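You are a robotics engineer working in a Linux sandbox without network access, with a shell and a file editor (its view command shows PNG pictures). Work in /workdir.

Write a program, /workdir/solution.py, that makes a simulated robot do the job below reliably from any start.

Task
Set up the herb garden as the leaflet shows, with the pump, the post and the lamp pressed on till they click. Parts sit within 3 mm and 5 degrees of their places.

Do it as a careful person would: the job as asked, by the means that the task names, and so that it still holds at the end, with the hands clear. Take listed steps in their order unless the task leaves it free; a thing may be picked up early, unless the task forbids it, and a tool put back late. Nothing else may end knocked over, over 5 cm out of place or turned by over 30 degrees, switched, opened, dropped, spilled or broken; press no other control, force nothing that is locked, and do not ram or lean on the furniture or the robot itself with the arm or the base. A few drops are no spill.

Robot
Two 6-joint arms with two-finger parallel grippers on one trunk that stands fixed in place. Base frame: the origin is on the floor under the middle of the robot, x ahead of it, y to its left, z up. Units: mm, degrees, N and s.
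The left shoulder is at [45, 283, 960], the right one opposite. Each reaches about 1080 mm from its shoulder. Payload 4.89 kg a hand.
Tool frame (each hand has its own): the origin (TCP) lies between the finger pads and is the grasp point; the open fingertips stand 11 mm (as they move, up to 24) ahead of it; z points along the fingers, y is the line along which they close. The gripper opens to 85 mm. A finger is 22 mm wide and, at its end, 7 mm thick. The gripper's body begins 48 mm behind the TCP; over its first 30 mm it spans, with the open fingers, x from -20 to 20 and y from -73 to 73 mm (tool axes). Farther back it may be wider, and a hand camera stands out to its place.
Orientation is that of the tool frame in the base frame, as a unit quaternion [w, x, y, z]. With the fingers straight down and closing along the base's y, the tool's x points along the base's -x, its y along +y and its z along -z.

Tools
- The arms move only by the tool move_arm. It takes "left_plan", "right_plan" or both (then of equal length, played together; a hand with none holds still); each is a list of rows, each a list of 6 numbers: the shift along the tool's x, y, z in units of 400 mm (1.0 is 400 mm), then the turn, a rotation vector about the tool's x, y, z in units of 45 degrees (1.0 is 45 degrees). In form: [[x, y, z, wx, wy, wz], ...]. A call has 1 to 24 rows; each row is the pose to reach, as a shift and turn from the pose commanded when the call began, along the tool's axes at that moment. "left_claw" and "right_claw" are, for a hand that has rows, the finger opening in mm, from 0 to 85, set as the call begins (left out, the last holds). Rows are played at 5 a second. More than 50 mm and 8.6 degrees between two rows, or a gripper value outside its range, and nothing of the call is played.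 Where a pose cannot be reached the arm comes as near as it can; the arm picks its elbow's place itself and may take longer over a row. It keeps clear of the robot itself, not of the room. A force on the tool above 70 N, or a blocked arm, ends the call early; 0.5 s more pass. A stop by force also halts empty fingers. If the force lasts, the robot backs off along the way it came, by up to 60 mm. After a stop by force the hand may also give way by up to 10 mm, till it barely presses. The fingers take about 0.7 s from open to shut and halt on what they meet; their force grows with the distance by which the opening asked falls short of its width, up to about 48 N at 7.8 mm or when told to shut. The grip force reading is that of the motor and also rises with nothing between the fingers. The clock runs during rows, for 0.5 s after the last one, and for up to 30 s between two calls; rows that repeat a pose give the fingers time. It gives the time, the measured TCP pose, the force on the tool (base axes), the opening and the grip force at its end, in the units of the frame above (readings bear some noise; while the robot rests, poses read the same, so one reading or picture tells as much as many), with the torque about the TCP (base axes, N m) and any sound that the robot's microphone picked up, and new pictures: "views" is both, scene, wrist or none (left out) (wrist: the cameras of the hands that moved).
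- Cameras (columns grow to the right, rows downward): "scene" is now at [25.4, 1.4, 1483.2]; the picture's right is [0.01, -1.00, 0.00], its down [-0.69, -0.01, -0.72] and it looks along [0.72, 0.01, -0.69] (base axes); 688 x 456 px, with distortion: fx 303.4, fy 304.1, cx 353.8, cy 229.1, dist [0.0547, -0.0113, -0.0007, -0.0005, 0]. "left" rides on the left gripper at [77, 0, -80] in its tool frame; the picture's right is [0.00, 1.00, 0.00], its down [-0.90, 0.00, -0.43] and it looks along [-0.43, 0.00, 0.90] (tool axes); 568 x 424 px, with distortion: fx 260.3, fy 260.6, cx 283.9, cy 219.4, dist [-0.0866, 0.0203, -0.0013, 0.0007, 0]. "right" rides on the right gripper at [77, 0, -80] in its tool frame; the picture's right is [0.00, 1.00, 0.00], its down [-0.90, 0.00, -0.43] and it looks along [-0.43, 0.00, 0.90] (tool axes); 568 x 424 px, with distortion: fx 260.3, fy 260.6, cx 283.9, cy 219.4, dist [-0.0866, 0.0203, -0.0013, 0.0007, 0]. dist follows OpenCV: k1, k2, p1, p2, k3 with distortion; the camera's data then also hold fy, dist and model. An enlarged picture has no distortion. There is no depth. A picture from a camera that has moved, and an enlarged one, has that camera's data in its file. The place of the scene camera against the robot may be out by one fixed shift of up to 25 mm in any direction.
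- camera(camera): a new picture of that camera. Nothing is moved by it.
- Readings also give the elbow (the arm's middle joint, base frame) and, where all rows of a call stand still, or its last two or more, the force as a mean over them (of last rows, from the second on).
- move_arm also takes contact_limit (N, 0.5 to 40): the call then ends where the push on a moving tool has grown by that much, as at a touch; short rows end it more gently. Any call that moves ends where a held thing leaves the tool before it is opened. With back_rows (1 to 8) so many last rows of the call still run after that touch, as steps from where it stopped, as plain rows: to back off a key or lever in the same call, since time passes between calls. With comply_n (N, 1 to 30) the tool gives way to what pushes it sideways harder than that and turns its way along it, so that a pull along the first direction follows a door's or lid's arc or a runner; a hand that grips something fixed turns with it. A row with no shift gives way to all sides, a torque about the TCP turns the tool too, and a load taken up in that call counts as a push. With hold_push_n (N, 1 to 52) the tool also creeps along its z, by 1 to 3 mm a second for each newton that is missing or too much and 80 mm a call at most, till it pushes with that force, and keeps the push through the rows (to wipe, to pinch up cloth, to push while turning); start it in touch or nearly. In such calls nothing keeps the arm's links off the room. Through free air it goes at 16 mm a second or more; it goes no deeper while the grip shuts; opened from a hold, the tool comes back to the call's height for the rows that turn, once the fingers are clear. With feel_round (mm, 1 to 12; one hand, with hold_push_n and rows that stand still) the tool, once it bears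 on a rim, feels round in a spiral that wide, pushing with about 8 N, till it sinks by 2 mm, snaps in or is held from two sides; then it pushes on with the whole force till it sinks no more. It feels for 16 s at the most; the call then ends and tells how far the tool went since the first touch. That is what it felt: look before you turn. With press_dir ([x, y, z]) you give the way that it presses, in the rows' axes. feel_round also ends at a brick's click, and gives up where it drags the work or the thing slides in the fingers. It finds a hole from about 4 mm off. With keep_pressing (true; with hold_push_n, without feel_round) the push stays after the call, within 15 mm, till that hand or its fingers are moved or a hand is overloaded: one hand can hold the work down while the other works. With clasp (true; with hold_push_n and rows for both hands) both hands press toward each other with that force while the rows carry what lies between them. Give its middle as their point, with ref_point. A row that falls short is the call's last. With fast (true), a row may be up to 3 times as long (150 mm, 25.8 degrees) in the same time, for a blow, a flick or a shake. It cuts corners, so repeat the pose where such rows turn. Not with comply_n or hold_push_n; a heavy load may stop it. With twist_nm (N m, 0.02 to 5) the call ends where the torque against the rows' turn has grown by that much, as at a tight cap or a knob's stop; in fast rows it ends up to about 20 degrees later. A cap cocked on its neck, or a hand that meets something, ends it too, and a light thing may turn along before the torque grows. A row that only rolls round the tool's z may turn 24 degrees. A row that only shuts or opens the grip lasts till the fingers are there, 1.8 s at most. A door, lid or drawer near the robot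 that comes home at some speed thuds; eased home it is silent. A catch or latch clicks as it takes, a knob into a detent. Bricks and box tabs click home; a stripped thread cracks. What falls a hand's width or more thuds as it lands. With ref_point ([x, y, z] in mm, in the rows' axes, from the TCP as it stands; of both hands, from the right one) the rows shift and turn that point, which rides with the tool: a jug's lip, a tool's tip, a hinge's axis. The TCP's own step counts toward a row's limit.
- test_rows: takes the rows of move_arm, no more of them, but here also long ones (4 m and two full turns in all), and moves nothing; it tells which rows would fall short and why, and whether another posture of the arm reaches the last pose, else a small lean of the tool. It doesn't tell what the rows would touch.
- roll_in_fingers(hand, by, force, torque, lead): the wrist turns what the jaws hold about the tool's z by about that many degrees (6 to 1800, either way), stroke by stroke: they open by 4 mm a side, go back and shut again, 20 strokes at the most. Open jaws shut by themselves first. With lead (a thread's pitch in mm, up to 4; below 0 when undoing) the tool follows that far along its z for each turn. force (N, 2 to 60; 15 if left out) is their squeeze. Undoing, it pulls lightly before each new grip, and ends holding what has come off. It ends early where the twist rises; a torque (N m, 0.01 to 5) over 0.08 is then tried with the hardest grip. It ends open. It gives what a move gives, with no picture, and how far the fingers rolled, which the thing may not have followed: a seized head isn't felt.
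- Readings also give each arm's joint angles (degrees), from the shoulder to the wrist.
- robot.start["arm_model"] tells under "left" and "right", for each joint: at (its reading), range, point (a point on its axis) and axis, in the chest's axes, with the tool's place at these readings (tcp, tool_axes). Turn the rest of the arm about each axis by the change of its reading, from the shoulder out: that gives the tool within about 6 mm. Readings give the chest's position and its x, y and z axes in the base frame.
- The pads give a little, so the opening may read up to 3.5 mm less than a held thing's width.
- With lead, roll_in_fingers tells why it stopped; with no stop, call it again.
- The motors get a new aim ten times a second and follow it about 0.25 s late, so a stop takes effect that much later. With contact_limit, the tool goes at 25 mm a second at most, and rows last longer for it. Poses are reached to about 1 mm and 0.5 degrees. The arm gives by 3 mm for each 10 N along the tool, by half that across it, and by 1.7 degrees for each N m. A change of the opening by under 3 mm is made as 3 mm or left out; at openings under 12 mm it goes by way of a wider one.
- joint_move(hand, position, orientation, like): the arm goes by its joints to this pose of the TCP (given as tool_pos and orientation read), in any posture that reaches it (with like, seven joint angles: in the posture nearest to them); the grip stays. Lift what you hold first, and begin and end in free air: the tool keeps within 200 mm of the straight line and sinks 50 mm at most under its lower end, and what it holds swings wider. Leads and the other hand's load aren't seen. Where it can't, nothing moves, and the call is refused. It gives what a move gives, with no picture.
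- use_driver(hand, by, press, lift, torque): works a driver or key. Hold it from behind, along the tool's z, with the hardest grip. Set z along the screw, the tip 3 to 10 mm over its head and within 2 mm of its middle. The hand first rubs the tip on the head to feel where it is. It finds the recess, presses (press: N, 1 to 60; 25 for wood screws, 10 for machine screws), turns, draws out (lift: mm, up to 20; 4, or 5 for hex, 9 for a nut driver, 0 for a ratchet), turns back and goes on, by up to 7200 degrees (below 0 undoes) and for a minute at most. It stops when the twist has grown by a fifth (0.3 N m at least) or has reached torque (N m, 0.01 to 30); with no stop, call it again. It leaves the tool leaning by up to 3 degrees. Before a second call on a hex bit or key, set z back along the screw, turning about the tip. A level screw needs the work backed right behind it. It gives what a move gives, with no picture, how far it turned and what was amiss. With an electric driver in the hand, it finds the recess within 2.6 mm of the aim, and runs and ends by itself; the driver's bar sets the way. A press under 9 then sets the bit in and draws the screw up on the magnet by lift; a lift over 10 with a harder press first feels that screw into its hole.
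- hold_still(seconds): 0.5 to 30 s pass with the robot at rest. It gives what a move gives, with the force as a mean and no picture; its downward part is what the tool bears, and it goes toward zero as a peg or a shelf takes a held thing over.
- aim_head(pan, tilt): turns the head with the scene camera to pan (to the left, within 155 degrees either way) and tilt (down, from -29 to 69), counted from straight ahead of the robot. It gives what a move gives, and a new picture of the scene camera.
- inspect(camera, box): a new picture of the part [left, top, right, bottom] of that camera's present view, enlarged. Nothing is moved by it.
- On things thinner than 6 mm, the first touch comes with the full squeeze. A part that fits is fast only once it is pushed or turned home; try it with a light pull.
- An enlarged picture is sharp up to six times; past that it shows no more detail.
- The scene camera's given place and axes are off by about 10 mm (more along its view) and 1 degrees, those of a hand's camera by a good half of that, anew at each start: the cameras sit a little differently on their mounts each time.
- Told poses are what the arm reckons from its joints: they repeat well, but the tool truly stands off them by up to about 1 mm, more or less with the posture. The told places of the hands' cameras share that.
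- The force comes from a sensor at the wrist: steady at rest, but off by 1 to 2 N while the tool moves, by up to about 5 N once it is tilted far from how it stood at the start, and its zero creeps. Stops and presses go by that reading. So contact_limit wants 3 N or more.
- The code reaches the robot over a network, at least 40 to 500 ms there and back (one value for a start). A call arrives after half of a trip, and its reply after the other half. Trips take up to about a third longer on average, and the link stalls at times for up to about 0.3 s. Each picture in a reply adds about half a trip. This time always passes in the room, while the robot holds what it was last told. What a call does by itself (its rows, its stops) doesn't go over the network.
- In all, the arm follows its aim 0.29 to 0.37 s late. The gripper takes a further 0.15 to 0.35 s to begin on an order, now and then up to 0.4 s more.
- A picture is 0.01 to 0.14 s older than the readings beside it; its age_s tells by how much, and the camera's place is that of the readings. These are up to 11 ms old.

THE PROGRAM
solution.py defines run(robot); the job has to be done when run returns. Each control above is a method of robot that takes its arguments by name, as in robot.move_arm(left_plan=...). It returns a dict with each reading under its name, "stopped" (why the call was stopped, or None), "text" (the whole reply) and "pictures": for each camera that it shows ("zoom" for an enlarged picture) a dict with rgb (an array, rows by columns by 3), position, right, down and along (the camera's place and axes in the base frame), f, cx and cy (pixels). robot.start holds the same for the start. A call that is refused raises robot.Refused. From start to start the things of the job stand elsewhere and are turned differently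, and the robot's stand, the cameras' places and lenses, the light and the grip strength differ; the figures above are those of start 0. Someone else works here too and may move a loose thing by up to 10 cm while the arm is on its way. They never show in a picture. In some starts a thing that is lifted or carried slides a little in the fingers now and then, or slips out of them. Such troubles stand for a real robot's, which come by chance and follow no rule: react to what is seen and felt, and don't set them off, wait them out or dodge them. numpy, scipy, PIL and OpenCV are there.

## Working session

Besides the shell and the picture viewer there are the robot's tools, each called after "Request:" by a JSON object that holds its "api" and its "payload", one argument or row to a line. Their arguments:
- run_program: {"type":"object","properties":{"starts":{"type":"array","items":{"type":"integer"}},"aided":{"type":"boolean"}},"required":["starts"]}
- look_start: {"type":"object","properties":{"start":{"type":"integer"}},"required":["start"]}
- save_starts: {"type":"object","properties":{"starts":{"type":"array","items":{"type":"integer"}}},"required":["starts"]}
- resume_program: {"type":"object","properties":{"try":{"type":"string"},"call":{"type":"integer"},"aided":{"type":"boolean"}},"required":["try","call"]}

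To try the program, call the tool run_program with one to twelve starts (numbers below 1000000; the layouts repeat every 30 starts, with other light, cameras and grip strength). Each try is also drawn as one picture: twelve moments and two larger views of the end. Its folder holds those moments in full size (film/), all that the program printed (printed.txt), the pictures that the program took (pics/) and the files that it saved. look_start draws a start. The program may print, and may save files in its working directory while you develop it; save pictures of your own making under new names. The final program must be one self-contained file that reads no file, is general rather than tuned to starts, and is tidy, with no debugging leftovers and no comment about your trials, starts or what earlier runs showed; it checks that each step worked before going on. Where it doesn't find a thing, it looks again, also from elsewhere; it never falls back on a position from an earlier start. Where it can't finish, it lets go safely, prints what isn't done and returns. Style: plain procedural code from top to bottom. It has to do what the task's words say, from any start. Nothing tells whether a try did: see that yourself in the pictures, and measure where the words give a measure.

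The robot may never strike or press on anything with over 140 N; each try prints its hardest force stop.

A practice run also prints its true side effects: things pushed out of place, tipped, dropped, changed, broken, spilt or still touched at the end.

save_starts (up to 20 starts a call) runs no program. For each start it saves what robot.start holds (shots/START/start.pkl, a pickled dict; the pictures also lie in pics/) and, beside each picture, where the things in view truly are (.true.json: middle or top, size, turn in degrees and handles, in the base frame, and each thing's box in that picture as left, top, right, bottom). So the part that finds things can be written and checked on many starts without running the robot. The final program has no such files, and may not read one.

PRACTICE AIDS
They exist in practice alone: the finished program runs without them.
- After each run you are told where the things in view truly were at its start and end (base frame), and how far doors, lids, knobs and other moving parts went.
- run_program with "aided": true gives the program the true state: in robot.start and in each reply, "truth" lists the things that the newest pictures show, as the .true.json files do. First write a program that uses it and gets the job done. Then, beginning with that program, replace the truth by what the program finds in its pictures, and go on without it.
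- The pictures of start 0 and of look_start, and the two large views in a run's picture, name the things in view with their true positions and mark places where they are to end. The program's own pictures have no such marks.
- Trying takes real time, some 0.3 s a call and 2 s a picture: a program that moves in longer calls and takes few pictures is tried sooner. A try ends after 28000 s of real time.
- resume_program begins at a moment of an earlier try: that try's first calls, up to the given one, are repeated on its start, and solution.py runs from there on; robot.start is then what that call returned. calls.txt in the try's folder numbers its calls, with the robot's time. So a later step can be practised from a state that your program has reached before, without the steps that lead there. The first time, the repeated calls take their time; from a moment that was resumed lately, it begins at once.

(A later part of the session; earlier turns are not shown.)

```bash
cd /workdir && cat src/a_base.py src/b_camera.py src/c_fit.py
```

```text
"""Set up the herb garden in the leaflet's order: pump, deck, baskets, plugs, domes, cap, post, lamp.

Lengths are in mm and angles in degrees. A pose is a 4 x 4 matrix in the base frame.
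"""
import cv2
import numpy as np
from numpy.linalg import inv, norm
from scipy import ndimage
from scipy.spatial.transform import Rotation

SIDE = {'left': 1, 'right': -1}
OTHER = {'left': 'right', 'right': 'left'}
UP = np.array([0., 0., 1.])
TABLE = 730.

NOW = {}        # the robot and its latest readings
MOUNT = {}      # hand -> pose of its camera in its tool frame
WOOD = {}       # hand -> the table's colour in its camera
THINGS = []     # what stands on the table: kind, pose, and whether it is fitted to the garden
HELD = {}       # hand -> what it holds: kind, pose in the tool frame, and the least opening while it is there


# ---------------------------------------------------------------- geometry

def pose(point, axes=np.eye(3)):
    T = np.eye(4)
    T[:3, :3], T[:3, 3] = axes, point
    return T


def shift(x, y, z):
    return pose((x, y, z))


def turn(axis, angle):
    return pose(0, Rotation.from_euler(axis, angle, degrees=True).as_matrix())


def flat(point, yaw):
    return pose(point) @ turn('z', yaw)


def apply(T, points):
    return np.asarray(points, float) @ T[:3, :3].T + T[:3, 3]


def unit(v):
    return v / (norm(v, axis=-1, keepdims=True) + 1e-12)


def angle_between(a, b):
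    return np.degrees(np.arccos(np.clip((unit(a) * unit(b)).sum(-1), -1, 1)))


def yaw_of(T):
    return np.degrees(np.arctan2(T[1, 0], T[0, 0]))


def difference(A, B):
    """Distance and angle between two poses."""
    return norm(A[:3, 3] - B[:3, 3]), np.degrees(Rotation.from_matrix(A[:3, :3].T @ B[:3, :3]).magnitude())


def grid(*axes):
    return np.stack(np.meshgrid(*axes, indexing='ij'), -1).reshape(-1, len(axes)).astype(float)


def pointing_down(yaw, lean=0):
    """Tool orientation with the fingers down; with yaw 0 a positive lean points them ahead."""
    return turn('z', yaw) @ turn('y', 180 - lean)


def solid(T, centre, half, radius=0):
    """An obstacle: a box in the frame T, grown by radius in x and y."""
    return inv(T @ pose(centre)), np.array(half, float), radius


def gaps(points, solids):
    """Distance from each point to the nearest solid."""
    best = np.full(points.shape[:-1], 500.)
    for T, half, radius in solids:
        x, y, z = np.moveaxis(np.abs(apply(T, points)) - half, -1, 0)
        side = np.hypot(np.maximum(x, 0), np.maximum(y, 0)) + np.minimum(np.maximum(x, y), 0) - radius
        best = np.minimum(best, np.hypot(np.maximum(side, 0), np.maximum(z, 0)) + np.minimum(np.maximum(side, z), 0))
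    return best


CLUTTER = solid(np.eye(4), (0, 0, TABLE), (3000, 3000, 85))     # the layer in which loose parts may stand


# ---------------------------------------------------------------- arm and gripper model

def fingertip(opening):
    """How far the fingertips stand ahead of the TCP."""
    return np.sqrt(57.5 ** 2 - (opening / 2 - 5.5) ** 2) - 33


def gripper_balls(opening):
    tip, y = fingertip(opening), opening / 2
    finger = [(x, y + dy, tip - 2, 2) for x in (-8.5, -3, 3, 8.5) for dy in (2, 5)]
    finger += [(x, y + 3.5, tip - dz, 3.5) for x in (-7.5, 7.5) for dz in (9, 17, 27)]
    finger += [(x, y + 9.5, tip - dz, 4) for x in (-4, 4) for dz in (16, 25, 34)]
    finger += [(x, y + 14, tip - 50, 13) for x in (-5, 5)] + [(0, y / 2 + 38, tip - 70, 19), (0, 40, -72, 25)]
    balls = np.array(finger)
    body = [(0, 0, -72, 28), (0, 0, -105, 44), (0, 0, -145, 46), (80, 0, -92, 34), (55, 0, -115, 25), (-48, 0, -92, 28)]
    return np.vstack([balls, balls * [1, -1, 1, 1], body])


def arm_model(hand, points, fingers):
    """For TCP points and finger directions: wrist axis, how far the arm could stretch yet, and link centres."""
    side = SIDE[hand]
    base = np.array([60., 420. * side, 960.])
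    wrist = points - 242 * fingers
    d = wrist - base
    swing = np.arctan2(d[:, 1], d[:, 0]) + side * np.arcsin(np.minimum(134 / norm(d[:, :2], axis=1), 1))
    ahead = np.c_[np.cos(swing), np.sin(swing), 0 * swing]
    across = np.cross(UP, ahead)
    axis = unit(np.cross(fingers, across))
    cuff = wrist - 100 * axis + side * 134 * across
    length = norm(cuff - base, axis=1)
    rise = np.arctan2(cuff[:, 2] - base[2], ((cuff - base) * ahead).sum(1))
    rise += np.arccos(np.clip((425 ** 2 + length ** 2 - 392 ** 2) / (850 * length), -1, 1))
    elbow = base + 425 * (np.cos(rise)[:, None] * ahead + np.sin(rise)[:, None] * UP)
    links = [wrist + 50 * fingers, wrist, wrist - 50 * axis, wrist - 100 * axis, cuff - side * 67 * across]
    links += [cuff + k * (elbow - cuff) for k in (0, .15, .3, .5, .75, 1)]
    spare = np.minimum(805 - length, length - 250)
    spare = np.minimum(spare, 500 * (.88 - np.abs((fingers * across).sum(1))))
    return axis, spare, np.stack(links, 1)


def wrist_spin(hand, poses):
    axis = arm_model(hand, poses[:, :3, 3], poses[:, :3, 2])[0]
    return np.degrees(np.arctan2(-(axis * poses[:, :3, 1]).sum(1), -(axis * poses[:, :3, 0]).sum(1)))


def spun(hand, points, fingers, spins):
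    """Tool poses from TCP points, finger directions and angles of the last joint."""
    back = -arm_model(hand, points, fingers)[0]
    angle = np.radians(spins)[:, None]
    x = np.cos(angle) * back - np.sin(angle) * np.cross(fingers, back)
    poses = np.tile(np.eye(4), (len(points), 1, 1))
    poses[:, :3] = np.stack([x, np.cross(fingers, x), fingers, points], 2)
    return poses


def reachable(hand, poses, reserve=0, spin_limit=168):
    spare = arm_model(hand, poses[:, :3, 3], poses[:, :3, 2])[1]
    return (spare >= reserve) & (np.abs(wrist_spin(hand, poses)) <= spin_limit)


def clearance(hand, poses, balls, solids):
    """Least distance of the balls (tool frame) and of the arm from the solids, for each tool pose."""
    points = np.einsum('nij,kj->nki', poses[:, :3, :3], balls[:, :3]) + poses[:, None, :3, 3]
    links = arm_model(hand, poses[:, :3, 3], poses[:, :3, 2])[2]
    radii = np.r_[balls[:, 3], np.full(links.shape[1], 60)]
    return (gaps(np.concatenate([points, links], 1), solids) - radii).min(1)


# ---------------------------------------------------------------- motion

def act(control, **arguments):
    reply = getattr(NOW['robot'], control)(**arguments)
    NOW.update(reply)
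    if reply.get('heard'):
        NOW['sounds'].append(str(reply['heard']))
    return reply


def tool(hand):
    w, x, y, z = NOW[hand + '_orientation']
    return pose(NOW[hand + '_tool_pos'], Rotation.from_quat([x, y, z, w]).as_matrix())


def opening(hand):
    return float(np.clip(NOW[hand + '_opening'], 0, 85))


def check_grip(hand):
    if hand in HELD and opening(hand) < HELD[hand]['least']:
        raise RuntimeError('the %s has slipped out of the %s hand' % (HELD.pop(hand)['kind'], hand))


def play(hand, poses, grip=None, **options):
    """Move through closely spaced poses. Returns why it stopped early, or None."""
    if grip is not None:
        options[hand + '_claw'] = float(np.clip(grip, 0, 85))
    for k in range(0, len(poses), 20):
        steps = inv(tool(hand)) @ np.array(poses[k:k + 20])
        rows = np.c_[steps[:, :3, 3] / 400, Rotation.from_matrix(steps[:, :3, :3]).as_rotvec(degrees=True) / 45]
        stopped = act('move_arm', **{hand + '_plan': rows.tolist()}, **options)['stopped']
        check_grip(hand)
        if stopped:
            return stopped
    return None


def slide(hand, goal, step=25, **options):
    """Move in a straight line."""
    start = tool(hand)
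    distance, angle = difference(start, goal)
    count = int(max(distance / step, angle / 6)) + 1
    spin = Rotation.from_matrix(start[:3, :3].T @ goal[:3, :3]).as_rotvec()
    poses = [pose(start[:3, 3] + k * (goal - start)[:3, 3], start[:3, :3] @ Rotation.from_rotvec(k * spin).as_matrix())
             for k in np.arange(1, count + 1) / count]
    return play(hand, poses + [goal], **options)


def set_grip(hand, width):
    return act('move_arm', **{hand + '_plan': [[0] * 6] * 3, hand + '_claw': float(np.clip(width, 0, 85))})


def path_through(hand, stops):
    """Rows between stops (point, finger direction, wrist spin), so that the wrist never passes its end."""
    poses = []
    for first, second in zip(stops, stops[1:]):
        if np.abs(first - second).max() < 1e-6:
            continue
        fine = first + np.linspace(0, 1, 41)[:, None] * (second - first)
        T = spun(hand, fine[:, :3], unit(fine[:, 3:6]), fine[:, 6])
        turns = np.degrees(Rotation.from_matrix(np.swapaxes(T[:-1, :3, :3], 1, 2) @ T[1:, :3, :3]).magnitude())
        effort = np.r_[0, np.cumsum(np.maximum(norm(np.diff(fine[:, :3], axis=0), axis=1) / 38, turns / 7.5))]
        share = np.interp(np.linspace(0, effort[-1], int(effort[-1]) + 2)[1:], effort, np.linspace(0, 1, 41))
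        rows = first + np.r_[share, 1][:, None] * (second - first)
        poses.extend(spun(hand, rows[:, :3], unit(rows[:, 3:6]), rows[:, 6]))
    return np.array(poses)


def withdrawn(hand, stop, height, pull):
    """A stop raised to height and drawn toward the shoulder, by pull or as far as reach demands."""
    inward = unit(np.array([60, 420 * SIDE[hand], stop[2]]) - stop[:3])
    points = stop[:3] + max(height - stop[2], 0) * UP + np.arange(pull, 500, 10)[:, None] * inward
    spare = arm_model(hand, points, np.tile(stop[3:6], (len(points), 1)))[1]
    return np.r_[points[np.argmax(spare >= 0)], stop[3:]]


def detours(hand, first, last):
    """Lists of stops between two stops, the low and short ones first."""
    yield [first, last]
    level = max(first[2], last[2])
    sideways = np.r_[unit(np.cross(UP, last[:3] - first[:3])), 0, 0, 0, 0]
    ways = [(0, 0), (0, 90), (0, -90), (120, 0), (250, 0)]
    for rise, pull, swerve in sorted([(rise, *way) for rise in (0, 30, 60, 90, 130, 180, 240, 320) for way in ways],
                                     key=lambda way: way[0] + .8 * way[1] + .6 * abs(way[2])):
        up, down = (withdrawn(hand, stop, level + rise, pull) for stop in (first, last))
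        yield [first, up] + [up + k * (down - up) + swerve * sideways for k in (.25, .75) if swerve] + [down, last]


def route(hand, goal, width):
    """A clear path to goal; with a load it keeps over the table."""
    ends = np.array([tool(hand), goal])
    first, last = np.c_[ends[:, :3, 3], ends[:, :3, 2], wrist_spin(hand, ends)]
    balls = np.vstack([gripper_balls(width), gripper_balls(opening(hand)), load_balls(hand)])
    hazards = [(solids, clearance(hand, ends, balls, solids)) for solids in (surroundings(hand), [CLUTTER])]
    best, best_path = -np.inf, None
    for stops in detours(hand, first, last):
        path = path_through(hand, stops)
        away = path[:, None, :3, 3] - ends[:, :3, 3]
        growth = .2 * np.abs(away[..., 2]) + .4 * norm(away[..., :2], axis=2)
        margin = min((clearance(hand, path, balls, solids) - (room + growth).min(1).clip(max=25)).min() for solids, room in hazards)
        margin -= 100 * (~reachable(hand, path, -6, 175)).any()
        margin -= 4 * (hand in HELD and path[:, 0, 3].min() < min(*ends[:, 0, 3], where('corner')[0, 3] + 110) - 5)
        if margin > best:
            best, best_path = margin, path
        if best > -2:
            break
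    if best < -18:
        raise RuntimeError('the %s hand finds no clear way' % hand)
    return best_path


def travel(hand, goal, grip=None):
    """Go to a pose through free air."""
    for _ in range(3):
        distance, angle = difference(tool(hand), goal)
        if distance < 12 and angle < 3:
            if distance > 1.5 or angle > .6 or grip is not None:
                slide(hand, goal, grip=grip)
            return
        if play(hand, route(hand, goal, opening(hand) if grip is None else grip), grip):
            raise RuntimeError('the %s hand was stopped on its way' % hand)
        grip = None
    raise RuntimeError('the %s hand does not get to where it should be' % hand)


def rest_of(hand):
    return shift(490, 340 * SIDE[hand], 1090) @ pointing_down(0)


def park(hand):
    travel(hand, rest_of(hand))


# ---------------------------------------------------------------- cameras and edge fitting

DRAWN_MOUNT = shift(77, 0, -80) @ turn('y', -25.5) @ turn('z', 90)
FREE, FIXED = 50, .001
LEVELLED = (FREE, FREE, 1, .1, .1, FREE)


def camera(picture):
    return picture['tool'] @ MOUNT[picture['hand']]


def project(picture, points):
    d = apply(inv(camera(picture)), points)
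    return (d[..., :2] / np.maximum(d[..., 2:], 1) * picture['f'] + picture['centre']).astype('f4')


def sample(image, pixels):
    """Image values at any array of pixel positions; NaN outside the image."""
    rows = pixels.reshape(-1, 2)
    padded = np.resize(rows, (len(rows) // 1024 + 1, 1024, 2)).astype('f4')
    values = cv2.remap(image, padded, None, cv2.INTER_LINEAR, borderValue=(np.nan,) * 4)
    return values.reshape((-1,) + image.shape[2:])[:len(rows)].reshape(pixels.shape[:-1] + image.shape[2:])


def prepared(hand, shot):
    told = pose(shot['position'], np.c_[shot['right'], shot['down'], shot['along']])
    rgb = shot['rgb'].astype('f4')
    return {'hand': hand, 'tool': told @ inv(DRAWN_MOUNT), 'f': shot['f'], 'centre': np.array([shot['cx'], shot['cy']]),
            'rgb': rgb, 'soft': cv2.GaussianBlur(np.sqrt(rgb + 4), (0, 0), .8), 'maps': {}}


def blanked(picture, bodies):
    """The picture without the pixels that some convex bodies (arrays of points) cover."""
    cover = np.zeros(picture['rgb'].shape[:2], 'u1')
    for points in bodies:
        points = points[apply(inv(camera(picture)), points)[:, 2] > 10]
        if len(points) > 2:
            cv2.fillConvexPoly(cover, cv2.convexHull(project(picture, points).astype('i4')), 1)
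    blank = np.where(cv2.dilate(cover, np.ones((5, 5))) > 0, np.nan, 1).astype('f4')[..., None]
    return dict(picture, rgb=picture['rgb'] * blank, soft=picture['soft'] * blank, maps={})


def finger_bodies(T, width):
    tip, y = fingertip(width), width / 2
    corners = np.array([(11, y, tip - 3), (7, y, tip - 1), (11, y + 7, tip - 3), (11, y, tip - 38), (8, y + 14, tip - 21),
                        (14, y + 20, tip - 45), (18, y + 24, tip - 60), (14, y, tip - 60)])
    return [apply(T, np.vstack([corners * (1, side, 1), corners * (-1, side, 1)])) for side in (1, -1)]


def without(picture, things):
    return blanked(picture, [body for thing in things for body in bodies_of(thing['kind'], thing['pose'])])


def unhidden(picture, thing):
    """The picture without whatever stands between the camera and a round part."""
    points = bodies_of(thing['kind'], thing['pose'])[0][::4]
    rays = points[:, None] + unit(camera(picture)[:3, 3] - points)[:, None] * np.arange(2, 220, 2.5)[:, None]
    hiding = [body for other in THINGS if other is not thing and other['kind'] != 'corner'
              for box, body in zip(solids_of(other['kind'], other['pose']), bodies_of(other['kind'], other['pose']))
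              if body[:, 2].max() > middle_of(thing['kind'], thing['pose'])[2] and gaps(rays, [box]).min() < 0]
    return blanked(picture, hiding)


def without_load(picture):
    load = HELD.get(picture['hand'])
    return blanked(picture, bodies_of(load['kind'], picture['tool'] @ load['pose'])) if load else picture


def snap(hand, target, span, fingers=False):
    """An enlarged picture from a hand's camera that covers span mm around the target."""
    lens = NOW['robot'].start['pictures'][hand]
    size = np.array(lens['rgb'].shape[1::-1], float)
    d = apply(inv(tool(hand) @ MOUNT[hand]), target)
    half = size / 2 * np.clip(span / d[2] * lens['f'] / size[0], 1 / 6, 1)
    middle = np.clip(d[:2] / d[2] * lens['f'] + [lens['cx'], lens['cy']], half, size - half)
    box = [int(round(v)) for v in np.r_[middle - half, middle + half]]
    picture = prepared(hand, act('inspect', camera=hand, box=box)['pictures']['zoom'])
    return picture if fingers else blanked(picture, finger_bodies(tool(hand), opening(hand)))


def aimed(target, distance, orientation):
    """The tool pose from which the camera sees the target clear of the fingers."""
    seen = apply(DRAWN_MOUNT @ turn('x', 12), (0, 0, distance))
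    return pose(target) @ orientation @ pose(-seen)


def look(hand, target, distance, span, count, earlier=()):
    """Pictures of a target from reachable, unobstructed viewpoints that differ from each other and earlier ones."""
    leans = [np.eye(4)] + [turn('z', a) @ turn('y', b) @ turn('z', -a) for a in range(0, 360, 45) for b in (14, 28, 42)]
    poses = np.array([aimed(target, distance * k, lean @ pointing_down(yaw))
                      for k in (1, 1.3) for lean in leans for yaw in range(0, 360, 30)])
    poses = poses[reachable(hand, poses, 5, 150)]
    solids = surroundings(hand)
    poses = poses[clearance(hand, poses, np.vstack([gripper_balls(85), load_balls(hand)]), solids + [CLUTTER]) > 15]
    if not len(poses):
        return []
    eyes = (poses @ DRAWN_MOUNT)[:, :3, 3]
    sight = gaps(target + unit(eyes - target)[:, None] * np.arange(60, 200, 15)[:, None], solids).min(1)
    merit = np.minimum(sight, 25) - .05 * norm(eyes - target, axis=1) - np.maximum(angle_between(eyes - target, UP) - 28, 0)
    pictures = []
    for _ in range(count):
        novelty = np.full(len(poses), 55.)
        for other in list(earlier) + pictures:
            apart = angle_between(eyes - target, camera(other)[:3, 3] - target)
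            novelty = np.minimum(novelty, apart + .2 * angle_between(poses[:, :3, 0], other['tool'][:3, 0]))
        spins = wrist_spin(hand, np.vstack([poses, [tool(hand)]]))
        effort = .03 * np.abs(spins[:-1] - spins[-1]) + .01 * norm(poses[:, :3, 3] - tool(hand)[:3, 3], axis=1)
        travel(hand, poses[np.argmax(merit + novelty - effort)], None if hand in HELD else 85)
        pictures.append(without_load(snap(hand, target, span)))
    return pictures


# ---------------------------------------------------------------- outlines: rows of (point, tangent) in a thing's frame

def line(start, end, step=5):
    start, end = np.array(start, float), np.array(end, float)
    count = max(2, int(norm(end - start) / step))
    return np.c_[start + (np.arange(count)[:, None] + .5) / count * (end - start), np.tile(unit(end - start), (count, 1))]


def ring(centre, radius, count=20):
    angle = (np.arange(count) + .5) * 2 * np.pi / count
    outward = np.c_[np.cos(angle), np.sin(angle), 0 * angle]
    return np.c_[centre + radius * outward, np.cross(UP, outward)]


def frame(centre, a, b, radius=0, step=5):
    """A level rectangle with half sides a and b and rounded corners."""
    rows = [line((radius - a, s * b, 0), (a - radius, s * b, 0), step) for s in (1, -1)]
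    rows += [line((s * a, radius - b, 0), (s * a, b - radius, 0), step) for s in (1, -1)]
    if radius:
        corners = ring(0, radius, 16)
        corners[:, :2] += np.sign(corners[:, :2]) * [a - radius, b - radius]
        rows.append(corners)
    return np.vstack(rows) + np.r_[centre, 0, 0, 0]


FINGER = np.vstack([line(a, b, 1.5) for a, b in [
    ((-10.4, 42.8, -25.7), (-10.4, 42.8, -1.7)), ((7.6, 42.35, 9.3), (-2.4, 42.35, 9.3)), ((11.6, 44, 6.8), (11.6, 48, 6.8)),
    ((11.6, 49.2, 4.3), (11.6, 49.2, -1.7)), ((7.6, 56.15, -13.7), (7.6, 56.15, -24.7)),
    ((-10.4, 43.3, -27.2), (-10.4, 44.7, -27.2))]])
FINGERS = np.vstack([FINGER, FINGER * [1, -1, 1, 1, -1, 1]])


def nearest_edges(picture, T, rows, reach):
    """For each outline row: its normal in the picture, the pixels along it to a clear edge, and that edge's weight."""
    pixels = project(picture, apply(T, rows[:, :3]))
    along = unit(project(picture, apply(T, rows[:, :3] + rows[:, 3:] / 2)) - pixels)
    normals = along[:, ::-1] * [1, -1]
    steps = np.arange(-np.ceil(reach) - 1, np.ceil(reach) + 1.1, .5)
    spots = pixels[:, None] + steps[:, None] * normals[:, None]
    profile = sum(sample(picture['soft'], spots + k * along[:, None]) for k in (-1.5, 0, 1.5)) / 3
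    slope = norm(profile[:, 2:] - profile[:, :-2], axis=2)
    seen = np.isfinite(slope[:, slope.shape[1] // 2])
    slope = np.nan_to_num(slope, nan=99)
    before, middle, after = slope[:, :-2], slope[:, 1:-1], slope[:, 2:]
    merit = np.sqrt(middle) * (middle > before) * (middle >= after) * (middle < 99) * np.exp(-.5 * (steps[2:-2] / reach) ** 2)
    best = np.arange(len(rows)), merit.argmax(1)
    offsets = steps[2:-2][best[1]] + .25 * (before - after)[best] / np.minimum((before - 2 * middle + after)[best], -1e-6)
    return normals, offsets, seen * (merit[best] > 0) * np.clip((middle[best] - .08) / .3, 0, 1), seen


def edge_equations(picture, T, rows, reach):
    """Weighted linear equations for a small shift and turn of a thing in its own frame."""
    normals, offsets, weights, _ = nearest_edges(picture, T, rows, reach)
    relative = inv(camera(picture)) @ T
    d = apply(relative, rows[:, :3])
    pull = picture['f'] / d[:, 2:] * np.c_[normals, -(normals * d[:, :2]).sum(1) / d[:, 2]] @ relative[:3, :3]
    return np.c_[pull, np.radians(np.cross(rows[:, :3], pull))], offsets, weights


def refine(pictures, T, outline, slack, reaches=(6, 4, 3, 2, 1.5)):
    """Fit a pose to the edges in the pictures; slack is how far it may move along and about its own axes."""
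    prior, moved = 1 / np.square(slack), np.zeros(6)
    for reach in reaches:
        parts = [edge_equations(p, T, outline(apply(inv(T), camera(p)[:3, 3])), reach) for p in pictures]
        matrix, offsets, weights = (np.concatenate(column) for column in zip(*parts))
        step = np.zeros(6)
        for scale in reach * np.array([1, .6, .4, .3, .3]):
            weighted = matrix.T * weights / (1 + ((offsets - matrix @ step) / scale) ** 2) / 4
            step = np.linalg.solve(weighted @ matrix + np.diag(prior), weighted @ offsets - prior * moved)
        moved += step
        T = T @ pose(step[:3], Rotation.from_rotvec(step[3:], degrees=True).as_matrix())
    return T


def support(pictures, T, outline):
    """The share of an outline that lies on clear edges."""
    hits, total = 0, 1e-9
    for p in pictures:
        _, offsets, weights, seen = nearest_edges(p, T, outline(apply(inv(T), camera(p)[:3, 3])), 1.5)
        hits, total = hits + (weights * np.exp(-.5 * offsets ** 2)).sum(), total + seen.sum()
    return hits / max(total, 25)


def match_fingers(picture):
    """Find where the camera sits on its mount from the look of the open fingers."""
    hand = picture['hand']
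    MOUNT[hand] = DRAWN_MOUNT
    view = apply(inv(DRAWN_MOUNT), FINGERS[:, :3])
    inner = apply(inv(DRAWN_MOUNT), np.where(FINGERS[:, 1:2] > 0, 1, -1) * [0, 47, 0] + [2, 0, -10])
    inward = np.cross(view, FINGERS[:, 3:] @ DRAWN_MOUNT[:3, :3])
    inward = unit(inward * (inward * (inner - view)).sum(1, keepdims=True))
    moves = grid(np.arange(-18, 18.1), np.arange(-18, 18.1), np.arange(-18, 18.1, 3))
    light = np.minimum(picture['soft'].mean(2), 9)
    outside, inside = (sample(light, project(picture, apply(camera(picture), view + k * inward - moves[:, None])))
                       for k in (-1.2, 1.2))
    MOUNT[hand] = DRAWN_MOUNT @ pose(moves[np.argmax(np.nan_to_num(outside - inside).mean(1))])
    seen = refine([picture], picture['tool'], lambda eye: FINGERS, [FREE] * 3 + [2] * 3, (6, 4, 3, 2, 2))
    MOUNT[hand] = inv(seen) @ camera(picture)
    return support([picture], picture['tool'], lambda eye: FINGERS)
```

```bash
cd /workdir && cat src/d_things.py src/e_find.py
```

```text
# ---------------------------------------------------------------- the things
# Tank, deck and lamp share their axes when assembled: x along the tank, y toward the socket.
# Their origins lie in the middle of the rim, of the plate's top and of the lamp bar's top.
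# A round part and the post have their origin in the middle of the foot.

LEVEL = {'tank': 824.2, 'deck': 754.5, 'rack': 748.2, 'card': 735.}
SOCKET = np.array([0., 80., 0.])
HOLES = [(-85, 24), (0, 24), (85, 24), (-42.5, -26), (42.5, -26)]
FILL_HOLE = (103, -30)
PLACE = {'pump': (-100.3, -27.4, -81.8), 'deck': (0, 0, 4.5), 'post': (0, 80, -34.2), 'lamp': (0, 0, 180.3)}    # in the tank
SUNK = {'green': 48, 'yellow': 48, 'plug': 44, 'dome': 0, 'cap': 12}                                  # below the deck's top
BASKET = [(9.7, 0), (13.5, 48), (17, 48), (17, 57.5)]
PROFILE = {'green': BASKET, 'yellow': BASKET,
           'plug': [(8, 0), (10.3, 42), (10.3, 64)],
           'dome': [(20, 0), (19.6, 23), (18.6, 27.5), (16.7, 31), (13, 33.5), (8, 35)],
           'cap': [(9.3, 0), (10, 12), (15, 12), (15, 14), (12.5, 14.5), (12.5, 27.5)],
           'pump': [(17, 0), (17, 39.5), (14, 41), (14, 67.5)]}
MARKS = {'green': [(12, 58)], 'yellow': [(12, 58)], 'plug': [], 'dome': [(18.6, 0)], 'cap': [], 'pump': [(17, 27)]}
BLOCKS = {'lamp': [((0, 0, -6), (119.5, 24.5, 5.5)), ((0, 58, -8), (15.6, 33.5, 6.5)), ((0, 80, -24.2), (16, 12, 9.7))],
          'post': [((0, 0, 190), (10, 6, 10)), ((0, 0, 105), (10, 6, 75)), ((0, 0, 15), (10, 6, 15))]}
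SOCKET_TOP = np.vstack([frame(SOCKET, 10.2, 6.2, 0, 2), line((-18, 93, 0), (18, 93, 0), 3)]
                       + [line((x, 68, 0), (x, 93, 0), 3) for x in (-18, 18)])
FLAT = {'tank': np.vstack([frame((0, 0, 0), 135, 65, 15), frame((0, 0, 0), 132, 62, 12), SOCKET_TOP]),
        'socket': SOCKET_TOP, 'seat': ring(PLACE['pump'], 20, 56),
        'deck': np.vstack([frame((0, 0, 0), 135, 65, 15, 8), ring(FILL_HOLE + (0,), 10.2)] + [ring(h + (0,), 13.75) for h in HOLES]),
        'rack': np.vstack([frame((0, 0, 0), 140, 125, 0, 8), ring((-108, 90, 0), 10.3, 12)]
                          + [ring((x, y, 0), r, 8) for x in range(-108, 109, 54) for y, r in ((-95, 12), (-40, 9))]),
        'card': frame((0, 0, 0), 145, 145, 0, 8)}
# Boxes (centre, half sides, corner radius) that the hands keep clear of.
BULK = {'tank': [((0, y, -47), (135, 1.5, 47)) for y in (-63.5, 63.5)] + [((x, 0, -47), (1.5, 65, 47)) for x in (-133.5, 133.5)]
        + [((0, 79, -47), (18, 14, 47)), ((0, 0, -90), (135, 65, 4))],
        'deck': [((0, 0, -6), (120, 50, 6), 15), ((0, -26, 8.7), (6, 19, 8.7))],
        'rack': [((0, 0, -9), (140, 125, 9)), ((0, 90, 11), (17, 13, 11)), ((100, 90, 5), (0, 0, 5), 6)],
        'card': [((0, 0, -2), (145, 145, 2))],
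        'leaflet': [((148, 0, -30), (152, 214, 34))],
        'corner': [((0, -1020, 0), (3000, 1000, 3000))], **BLOCKS}
# Tops on which a small part may come to rest: half sides and height.
TOPS = {'rack': (140, 125, 0), 'card': (145, 145, 0), 'tank': (132, 62, -88), 'deck': (135, 65, 0)}


def size_of(kind):
    """Largest radius and height of a round part."""
    return np.max(PROFILE[kind], 0)


def middle_of(kind, T):
    return apply(T, (0, 0, size_of(kind)[1] / 2 if kind in PROFILE else 0))


def sight_lines(rows, eye):
    return rows[:, None, :3] + unit(eye - rows[:, :3])[:, None] * np.r_[1, 2:70:2.][:, None]


def round_outline(kind, eye):
    """The edges of a round part that show from an eye in its own frame."""
    radii, heights = np.transpose(PROFILE[kind])
    corners = np.vstack([(0, 0), PROFILE[kind], (0, heights[-1])])
    normals = unit(np.diff(corners, axis=0))[:, ::-1] * [1, -1]
    across = ring(0, 1, 28)[:, :3] @ eye
    facing = normals[:, :1] * (across - corners[:-1, :1]) + normals[:, 1:] * (eye[2] - corners[:-1, 1:]) > 0
    rows = [ring((0, 0, z), r, 28) for r, z in MARKS[kind]]
    for k, (r, z) in enumerate(PROFILE[kind]):
        sharp = normals[k, 0] * normals[k + 1, 1] - normals[k, 1] * normals[k + 1, 0] > .9
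        rows.append(ring((0, 0, z), r, 28)[(facing[k] != facing[k + 1]) | (sharp & facing[k])])
        cosine = (r - normals[k + 1, 1] * (eye[2] - z) / max(normals[k + 1, 0], 1e-6)) / (norm(eye[:2]) + 1e-6)
        if abs(cosine) < 1 and k + 1 < len(radii) and heights[k + 1] > z + 2:
            for angle in np.arctan2(eye[1], eye[0]) + np.arccos(cosine) * np.array([1, -1]):
                ends = [(a * np.cos(angle), a * np.sin(angle), b) for a, b in corners[k + 1:k + 3]]
                rows.append(line(*ends, 3))
    rows = np.vstack(rows)
    rays = sight_lines(rows, eye)
    return rows[(norm(rays[..., :2], axis=2) > np.interp(rays[..., 2], heights, radii, 0, 0) - .3).all(1)]


def block_outline(kind, eye):
    """The edges of a thing made of boxes that show from an eye in its own frame."""
    rows = []
    for centre, half in BLOCKS[kind]:
        for axis in range(3):
            for signs in grid((-1, 1), (-1, 1)):
                rows.append(line(*(centre + np.insert(signs, axis, end) * half for end in (-1, 1)), 4))
    rows = np.vstack(rows)
    solids = [solid(np.eye(4), *block) for block in BLOCKS[kind]]
    return rows[gaps(sight_lines(rows, eye), solids).min(1) > -.1]


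def flat_outline(kind, eye):
    """The edges of a top; for the tank also the pump's seat, for the deck also the plate's lower edges."""
    rows = FLAT[kind]
    if kind in ('tank', 'seat'):
        seat = FLAT['seat']
        at_rim = seat[:, :3] + (eye - seat[:, :3]) * (seat[:, 2:3] / (seat[:, 2:3] - eye[2]))
        seat = seat[(np.abs(at_rim[:, :2]) < (130, 60)).all(1)]
        return seat if kind == 'seat' else np.vstack([rows, seat])
    if kind == 'deck':
        border = frame((0, 0, -4), 135, 65, 15, 8)
        outward = border[:, :2] - np.clip(border[:, :2], (-120, -50), (120, 50))
        return np.vstack([rows, border[(unit(outward) * (eye - border[:, :3])[:, :2]).sum(1) > .2 * eye[2]]])
    return rows


def outline_of(kind):
    shape = flat_outline if kind in FLAT else round_outline if kind in PROFILE else block_outline
    return lambda eye: shape(kind, eye)


def moved(outline, T):
    """An outline as it appears in a frame in which the thing has the pose T."""
    def rows_from(eye):
        rows = outline(apply(inv(T), eye))
        return np.c_[apply(T, rows[:, :3]), rows[:, 3:] @ T[:3, :3].T]
    return rows_from


def bodies_of(kind, T):
    """Convex bodies, as arrays of points, that cover a thing."""
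    if kind in PROFILE:
        return [apply(T, np.vstack([ring((0, 0, z), r, 16)[:, :3] for r, z in PROFILE[kind]]))]
    return [apply(T, box[0] + grid(*[(-1, 1)] * 3) * np.add(box[1], [*box[2:] * 2, 0, 0, 0][:3])) for box in BULK[kind]]


def solids_of(kind, T):
    if kind in PROFILE:
        radius, height = size_of(kind)
        return [solid(T, (0, 0, height / 2), (0, 0, height / 2), radius)]
    return [solid(T, *box) for box in BULK[kind]]


def balls_of(kind, T):
    """Balls (x, y, z, radius) that fill out a thing."""
    if kind in PROFILE:
        radius, height = size_of(kind)
        points = np.vstack([ring((0, 0, z), radius - 4, 8)[:, :3] for z in np.linspace(4, height - 4, 4)])
    else:
        reaches = [np.maximum(np.add(box[1], [*box[2:] * 2, 0, 0, 0][:3]) - 4, 0) for box in BULK[kind]]
        points = np.vstack([box[0] + grid(*[np.linspace(-r, r, int(r / 22 + 1.9)) for r in reach])
                            for box, reach in zip(BULK[kind], reaches)])
    return np.c_[apply(T, points), np.full(len(points), 4)]


def load_balls(hand):
    return balls_of(HELD[hand]['kind'], HELD[hand]['pose']) if hand in HELD else np.empty((0, 4))


def known(*kinds, fitted=None):
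    return [thing for thing in THINGS if (thing['kind'] in kinds or not kinds) and fitted in (None, thing['fitted'])]


def where(kind):
    return known(kind)[0]['pose']


def forget(things):
    THINGS[:] = [thing for thing in THINGS if not any(thing is other for other in things)]


def note(kind, T, fitted=False):
    THINGS.append({'kind': kind, 'pose': T, 'fitted': fitted})
    return THINGS[-1]


def obstacles(but=()):
    """What the hands have to keep clear of, but for some things; the table comes first."""
    solids = [solid(np.eye(4), (0, 0, TABLE - 50), (3000, 3000, 50 if known('rack') else 260))]
    return solids + [box for thing in THINGS if not any(thing is other for other in but)
                     for box in solids_of(thing['kind'], thing['pose'])]


def surroundings(hand):
    """The obstacles and the other hand."""
    return obstacles() + [solid(tool(OTHER[hand]), (20, 0, -125), (50, 30, 135), 45)]

# ---------------------------------------------------------------- finding things

def ramp(values, low, high):
    return np.clip((values - low) / (high - low), 0, 1)


def learn_colours(pictures):
    """Take the bare table's colour as the reference for a camera."""
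    logs = np.log(np.concatenate([p['rgb'][::4, ::4].reshape(-1, 3) for p in pictures]) + 6)
    logs = logs[logs[:, 0] - logs[:, 2] > .2]
    wood = np.median(logs[logs.mean(1) > np.median(logs.mean(1))], 0)
    WOOD[pictures[0]['hand']] = wood - wood.mean()


def likeness(picture, kind):
    """For each pixel, from 0 to 1, how well its colour suits a kind of thing."""
    if not picture['maps']:
        r, g, b = np.moveaxis(cv2.GaussianBlur(np.log(picture['rgb'] + 6), (0, 0), 1) - WOOD[picture['hand']], 2, 0)
        blue, green, light = b - r, g - (r + b) / 2, (r + g + b) / 3
        light = light - np.nanpercentile(np.r_[light[::4, ::4].ravel(), 0], 75)
        grey = ramp(blue, .65, .5) * ramp(green, .16, .08)
        maps = {'green': ramp(green, .07, .18) * ramp(green + .45 * blue, .1, .2),
                'yellow': ramp(blue, -.12, -.3) * ramp(green + .25 * blue, -.03, .03) * ramp(green + .45 * blue, .2, .1),
                'plug': ramp(light, -.75, -1.1) * ramp(blue, .05, -.05) * ramp(green, .1, .03),
                'dome': grey * ramp(blue + 3.9 * green, .05, .13) * ramp(blue, -.05, .03) * ramp(light, -1.2, -.8),
                'cap': ramp(blue, .6, 1),
                'pump': np.maximum(ramp(blue, .5, .8), ramp(blue, 0, .12) * ramp(light, -.55, -.85)) * ramp(green, .1, .03),
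                'post': ramp(blue, -.4, -.7) * ramp(green + .25 * blue, -.05, -.15),
                'lamp': grey * ramp(blue, .06, .14) * ramp(light, -.3, -.05),
                'leaflet': ramp(blue, .1, .2) * ramp(light, -1.1, -.7),
                'table': ramp(blue, .2, .12) * ramp(light, -1.2, -.8)}
        picture['maps'] = {name: values.astype('f4') for name, values in maps.items()}
    return picture['maps'][kind]


def scan(layer, template, attitudes, low, high, cell):
    """Slide a template over an area in each attitude. Returns the locally best poses and their scores, best first.

    layer(points) rates a level grid of points; template(attitude) gives points and their weights.
    """
    templates = [template(A) for A in attitudes]
    edge = int(max(np.abs(points[:, :2]).max() for points, _ in templates) / cell) + 2
    nx, ny = ((np.array(high) - low) / cell).astype(int) + 1
    floor = grid(np.arange(-edge, nx + edge), np.arange(-edge, ny + edge), [0]).reshape(nx + 2 * edge, -1, 3) * cell + [*low, 0]
    layers, best, which = {}, np.full((nx, ny), -9.), np.zeros((nx, ny), int)
    for k, (points, weights) in enumerate(templates):
        total = 0
        for (i, j, z), weight in zip(np.round(points / [cell, cell, 4]).astype(int) + [edge, edge, 0], weights.tolist()):
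            if z not in layers:
                layers[z] = layer(floor + 4 * z * UP)
            total = total + weight * layers[z][i:i + nx, j:j + ny]
        which[total.real > best] = k
        best = np.maximum(best, total.real)
    peaks = np.argwhere(best == ndimage.maximum_filter(best, int(24 / cell) | 1))
    peaks = sorted(peaks.tolist(), key=lambda p: -best[p[0], p[1]])[:30]
    return [(shift(low[0] + i * cell, low[1] + j * cell, 0) @ attitudes[which[i, j]], best[i, j]) for i, j in peaks]


def votes(pictures, kind):
    """A layer function: how well the pictures agree that points have the colour of a kind."""
    def layer(points):
        values = np.array([sample(likeness(p, kind), project(p, points)) for p in pictures])
        return ((np.nansum(values, 0) / np.maximum(np.isfinite(values).sum(0), min(len(pictures), 1.3))) ** 2).astype('f4')
    return layer


def region(inside, outside):
    weights = np.r_[np.full(len(inside), 1 / len(inside)), np.full(len(outside), -1 / len(outside))]
    return lambda A: (apply(A, np.vstack([inside[:, :3], outside[:, :3]])), weights)


def find_flat(pictures, kind, low, high, level=None):
    """The pose of the tank, deck, rack or card, from the directions of edges in the plane of its top."""
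    def layer(points):
        total = 0
        for p in pictures:
            view = cv2.GaussianBlur(sample(p['soft'], project(p, points)), (0, 0), .6)
            slope = np.nan_to_num(np.gradient(view, axis=0) + 1j * np.gradient(view, axis=1))
            double = (slope ** 2).sum(2)
            total = total + double / (np.abs(double) + .04)
        return ndimage.gaussian_filter(total / len(pictures), .7).astype('c8')

    def template(A):
        rows = FLAT[kind][::2]
        tangents = rows[:, 3:] @ A[:3, :3].T
        return apply(A, rows[:, :3]), -(tangents[:, 0] - 1j * tangents[:, 1]) ** 2 / len(rows)

    found = scan(layer, template, [flat((level or LEVEL[kind]) * UP, yaw) for yaw in range(0, 360, 3)], low, high, 3)
    starts = [T @ turn('z', angle) for T, _ in found[:3] for angle in (0, 180)]
    return best_fit(pictures, kind, starts, (FREE, FREE, 2, 1, 1, FREE) if kind == 'deck' else LEVELLED)


def best_fit(pictures, kind, starts, slack, reaches=(6, 4, 3, 2, 1.5)):
    fits = [refine(pictures, T, outline_of(kind), slack, reaches) for T in starts]
    scores = [support(pictures, T, outline_of(kind)) for T in fits]
    return fits[np.argmax(scores)], max(scores)


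def find_lamp(pictures, low, high):
    inside = np.vstack([grid(range(-110, 111, 20), (-14, 14), [-4]), grid((-7, 7), (38, 53, 68, 83), [-4])])
    outside = np.vstack([grid(range(-110, 111, 20), [-37], [-8]), grid((-105, -80, -55, -32, 32, 55, 80, 105), [37], [-8]),
                         grid((-131, 131), (-12, 12), [-8]), grid((-30, 30), (55, 70, 85), [-8])])
    rests = [(752, 15), (761, 8), (772, 0)]
    attitudes = [flat(z * UP, yaw) @ turn('x', tilt) for yaw in range(0, 360, 4) for z, tilt in rests]
    found = scan(votes(pictures, 'lamp'), region(inside, outside), attitudes, low, high, 4)
    starts = [flat((*T[:2, 3], z), yaw_of(T)) @ turn('x', tilt) @ turn('y', roll)
              for T, _ in found[:1] for z, tilt in rests for roll in (-6, 0, 6)]
    return best_fit(pictures, 'lamp', starts, [FREE] * 3 + [8] * 3, (9, 7, 5, 4, 3, 2, 1.5))


def find_leaflet(pictures, low, high):
    inside, outside = (frame((148, 0, 0), 148 + k, 210 + k, 0, 35) for k in (-7, 9))
    attitudes = [flat((TABLE + 3) * UP, yaw) @ turn('y', -62) for yaw in range(-45, 46, 3)]
    return scan(votes(pictures, 'leaflet'), region(inside, outside), attitudes, low, high, 6)[0]


def find_corner(pictures):
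    """The front right corner of the table."""
    bare = votes(pictures, 'table')(grid(range(450, 1000, 5), range(-750, 250, 5), [TABLE]).reshape(110, 200, 3)) > .3
    front = 450 + 5 * np.argmax(bare[:, 70:].mean(1) > .3)
    return shift(front, -750 + 5 * np.argmax(bare[50:].mean(0) > .3), TABLE)


def levels_at(spot):
    """The heights at which a small part near a spot may rest."""
    levels, covered = [], False
    for thing in known(*TOPS):
        T, top = thing['pose'], TOPS[thing['kind']]
        beyond = (np.abs(apply(inv(T), (*spot, T[2, 3]))[:2]) - top[:2]).max()
        levels += [round(T[2, 3] + top[2])] * bool(beyond < 15)
        covered = covered or beyond < -25
    return sorted(levels + [TABLE] * (not covered))


def attitudes_of(kind, level):
    """The ways in which a round part can rest on a level, in groups; each has its middle over the origin."""
    height = size_of(kind)[1]
    tilt = {'green': 81.4, 'yellow': 81.4, 'plug': 87, 'cap': 101}.get(kind, 90)
    axle = max(r * np.sin(np.radians(tilt)) - (z - height / 2) * np.cos(np.radians(tilt)) for r, z in PROFILE[kind])
    ways = [(0, height / 2), (180, height / 2), (tilt, axle)]
    if abs(level - LEVEL['rack']) < 4 and kind not in ('dome', 'pump'):
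        ways += [(0, height / 2 - 13)]
    if level == TABLE and kind == 'pump':
        ways += [(68, 27), (114, 27)]
    return [[flat((level + z) * UP, yaw) @ turn('y', tilt) @ shift(0, 0, -height / 2)
             for yaw in range(0, 360, 15 if tilt % 180 else 360)] for tilt, z in ways]


def contrast(pictures, kind, T):
    """How much more the colour of a kind shows just inside a round part's outline than around it."""
    hull, total = bodies_of(kind, T)[0], np.zeros(4)
    for p in pictures:
        corners = cv2.convexHull(project(p, hull))[:, 0]
        lengths = np.r_[0, np.cumsum(norm(corners - np.roll(corners, -1, 0), axis=1))]
        border = np.transpose([np.interp(np.linspace(0, lengths[-1], 41), lengths, np.r_[c, c[0]]) for c in corners.T])
        outward = unit(np.diff(border, axis=0))[:, ::-1] * [1, -1] * p['f'] / norm(camera(p)[:3, 3] - T[:3, 3])
        inner, outer = (sample(likeness(p, kind), (border[1:] + border[:-1]) / 2 + k * outward) for k in (-3.5, 3))
        total += [np.nansum(inner), np.isfinite(inner).sum(), np.nansum(outer), np.isfinite(outer).sum()]
    return total[0] / max(total[1], 30) - total[2] / max(total[3], 30)


def belief(pictures, kind, T):
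    return (support(pictures, T, outline_of(kind)) + contrast(pictures, kind, T)) / 2


def settle(pictures, kind, T, reaches=(4, 3, 2, 1.5)):
    """Fit a round part that stands or lies near a pose."""
    slack = (4, 4, 1, .5, .5, FIXED) if abs(T[2, 2]) > .95 else (2, 4, 4, 8, 4, FIXED)
    return refine(pictures, T, outline_of(kind), slack, reaches)


def find_round(pictures, kind, low, high, count):
    """The likeliest parts of a round kind in an area, as (pose, belief), best first."""
    radius, height = size_of(kind)
    inside = np.vstack([ring((0, 0, z), np.interp(z, *np.transpose(PROFILE[kind])[::-1]) - 4, 6)
                        for z in np.linspace(5, height - 5, 4)])
    outside = np.vstack([ring((0, 0, z), radius + 6, 10) for z in (4, height / 2, height - 4)]
                        + [ring((0, 0, z), radius / 2, 3) for z in (-7, height + 7)])
    layer, template = votes(pictures, kind), region(inside, outside)
    levels = {level for spot in grid(*np.linspace(low, high, 7).T) for level in levels_at(spot)}
    attitudes = [A for level in levels for group in attitudes_of(kind, level) for A in group[::2]]
    found = []
    for rough, score in scan(layer, template, attitudes, low, high, 2.5)[:2 * count + 2]:
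        spot = middle_of(kind, rough)[:2]
        if score < .1:
            break
        starts = [scan(layer, template, half, spot - 16, spot + 16, 2)[0][0] for level in levels_at(spot)
                  for group in attitudes_of(kind, level) for half in (group[:12], group[12:]) if half]
        fits = [settle(pictures, kind, T) for T in starts]
        best = middle_of(kind, max(fits, key=lambda T: belief(pictures, kind, T)))
        fits += [settle(pictures, kind, shift(*best[:2], T[2, 3])) for T in starts if T[2, 2] > .99]
        beliefs = [belief(pictures, kind, T) + .04 * (T[2, 2] > .95) for T in fits]
        found.append((settle(pictures, kind, fits[np.argmax(beliefs)]), max(beliefs)))
    found.sort(key=lambda fit: -fit[1])
    return [(T, score) for k, (T, score) in enumerate(found)
            if all(norm(middle_of(kind, T) - middle_of(kind, U)) > 1.8 * radius for U, _ in found[:k])]
```

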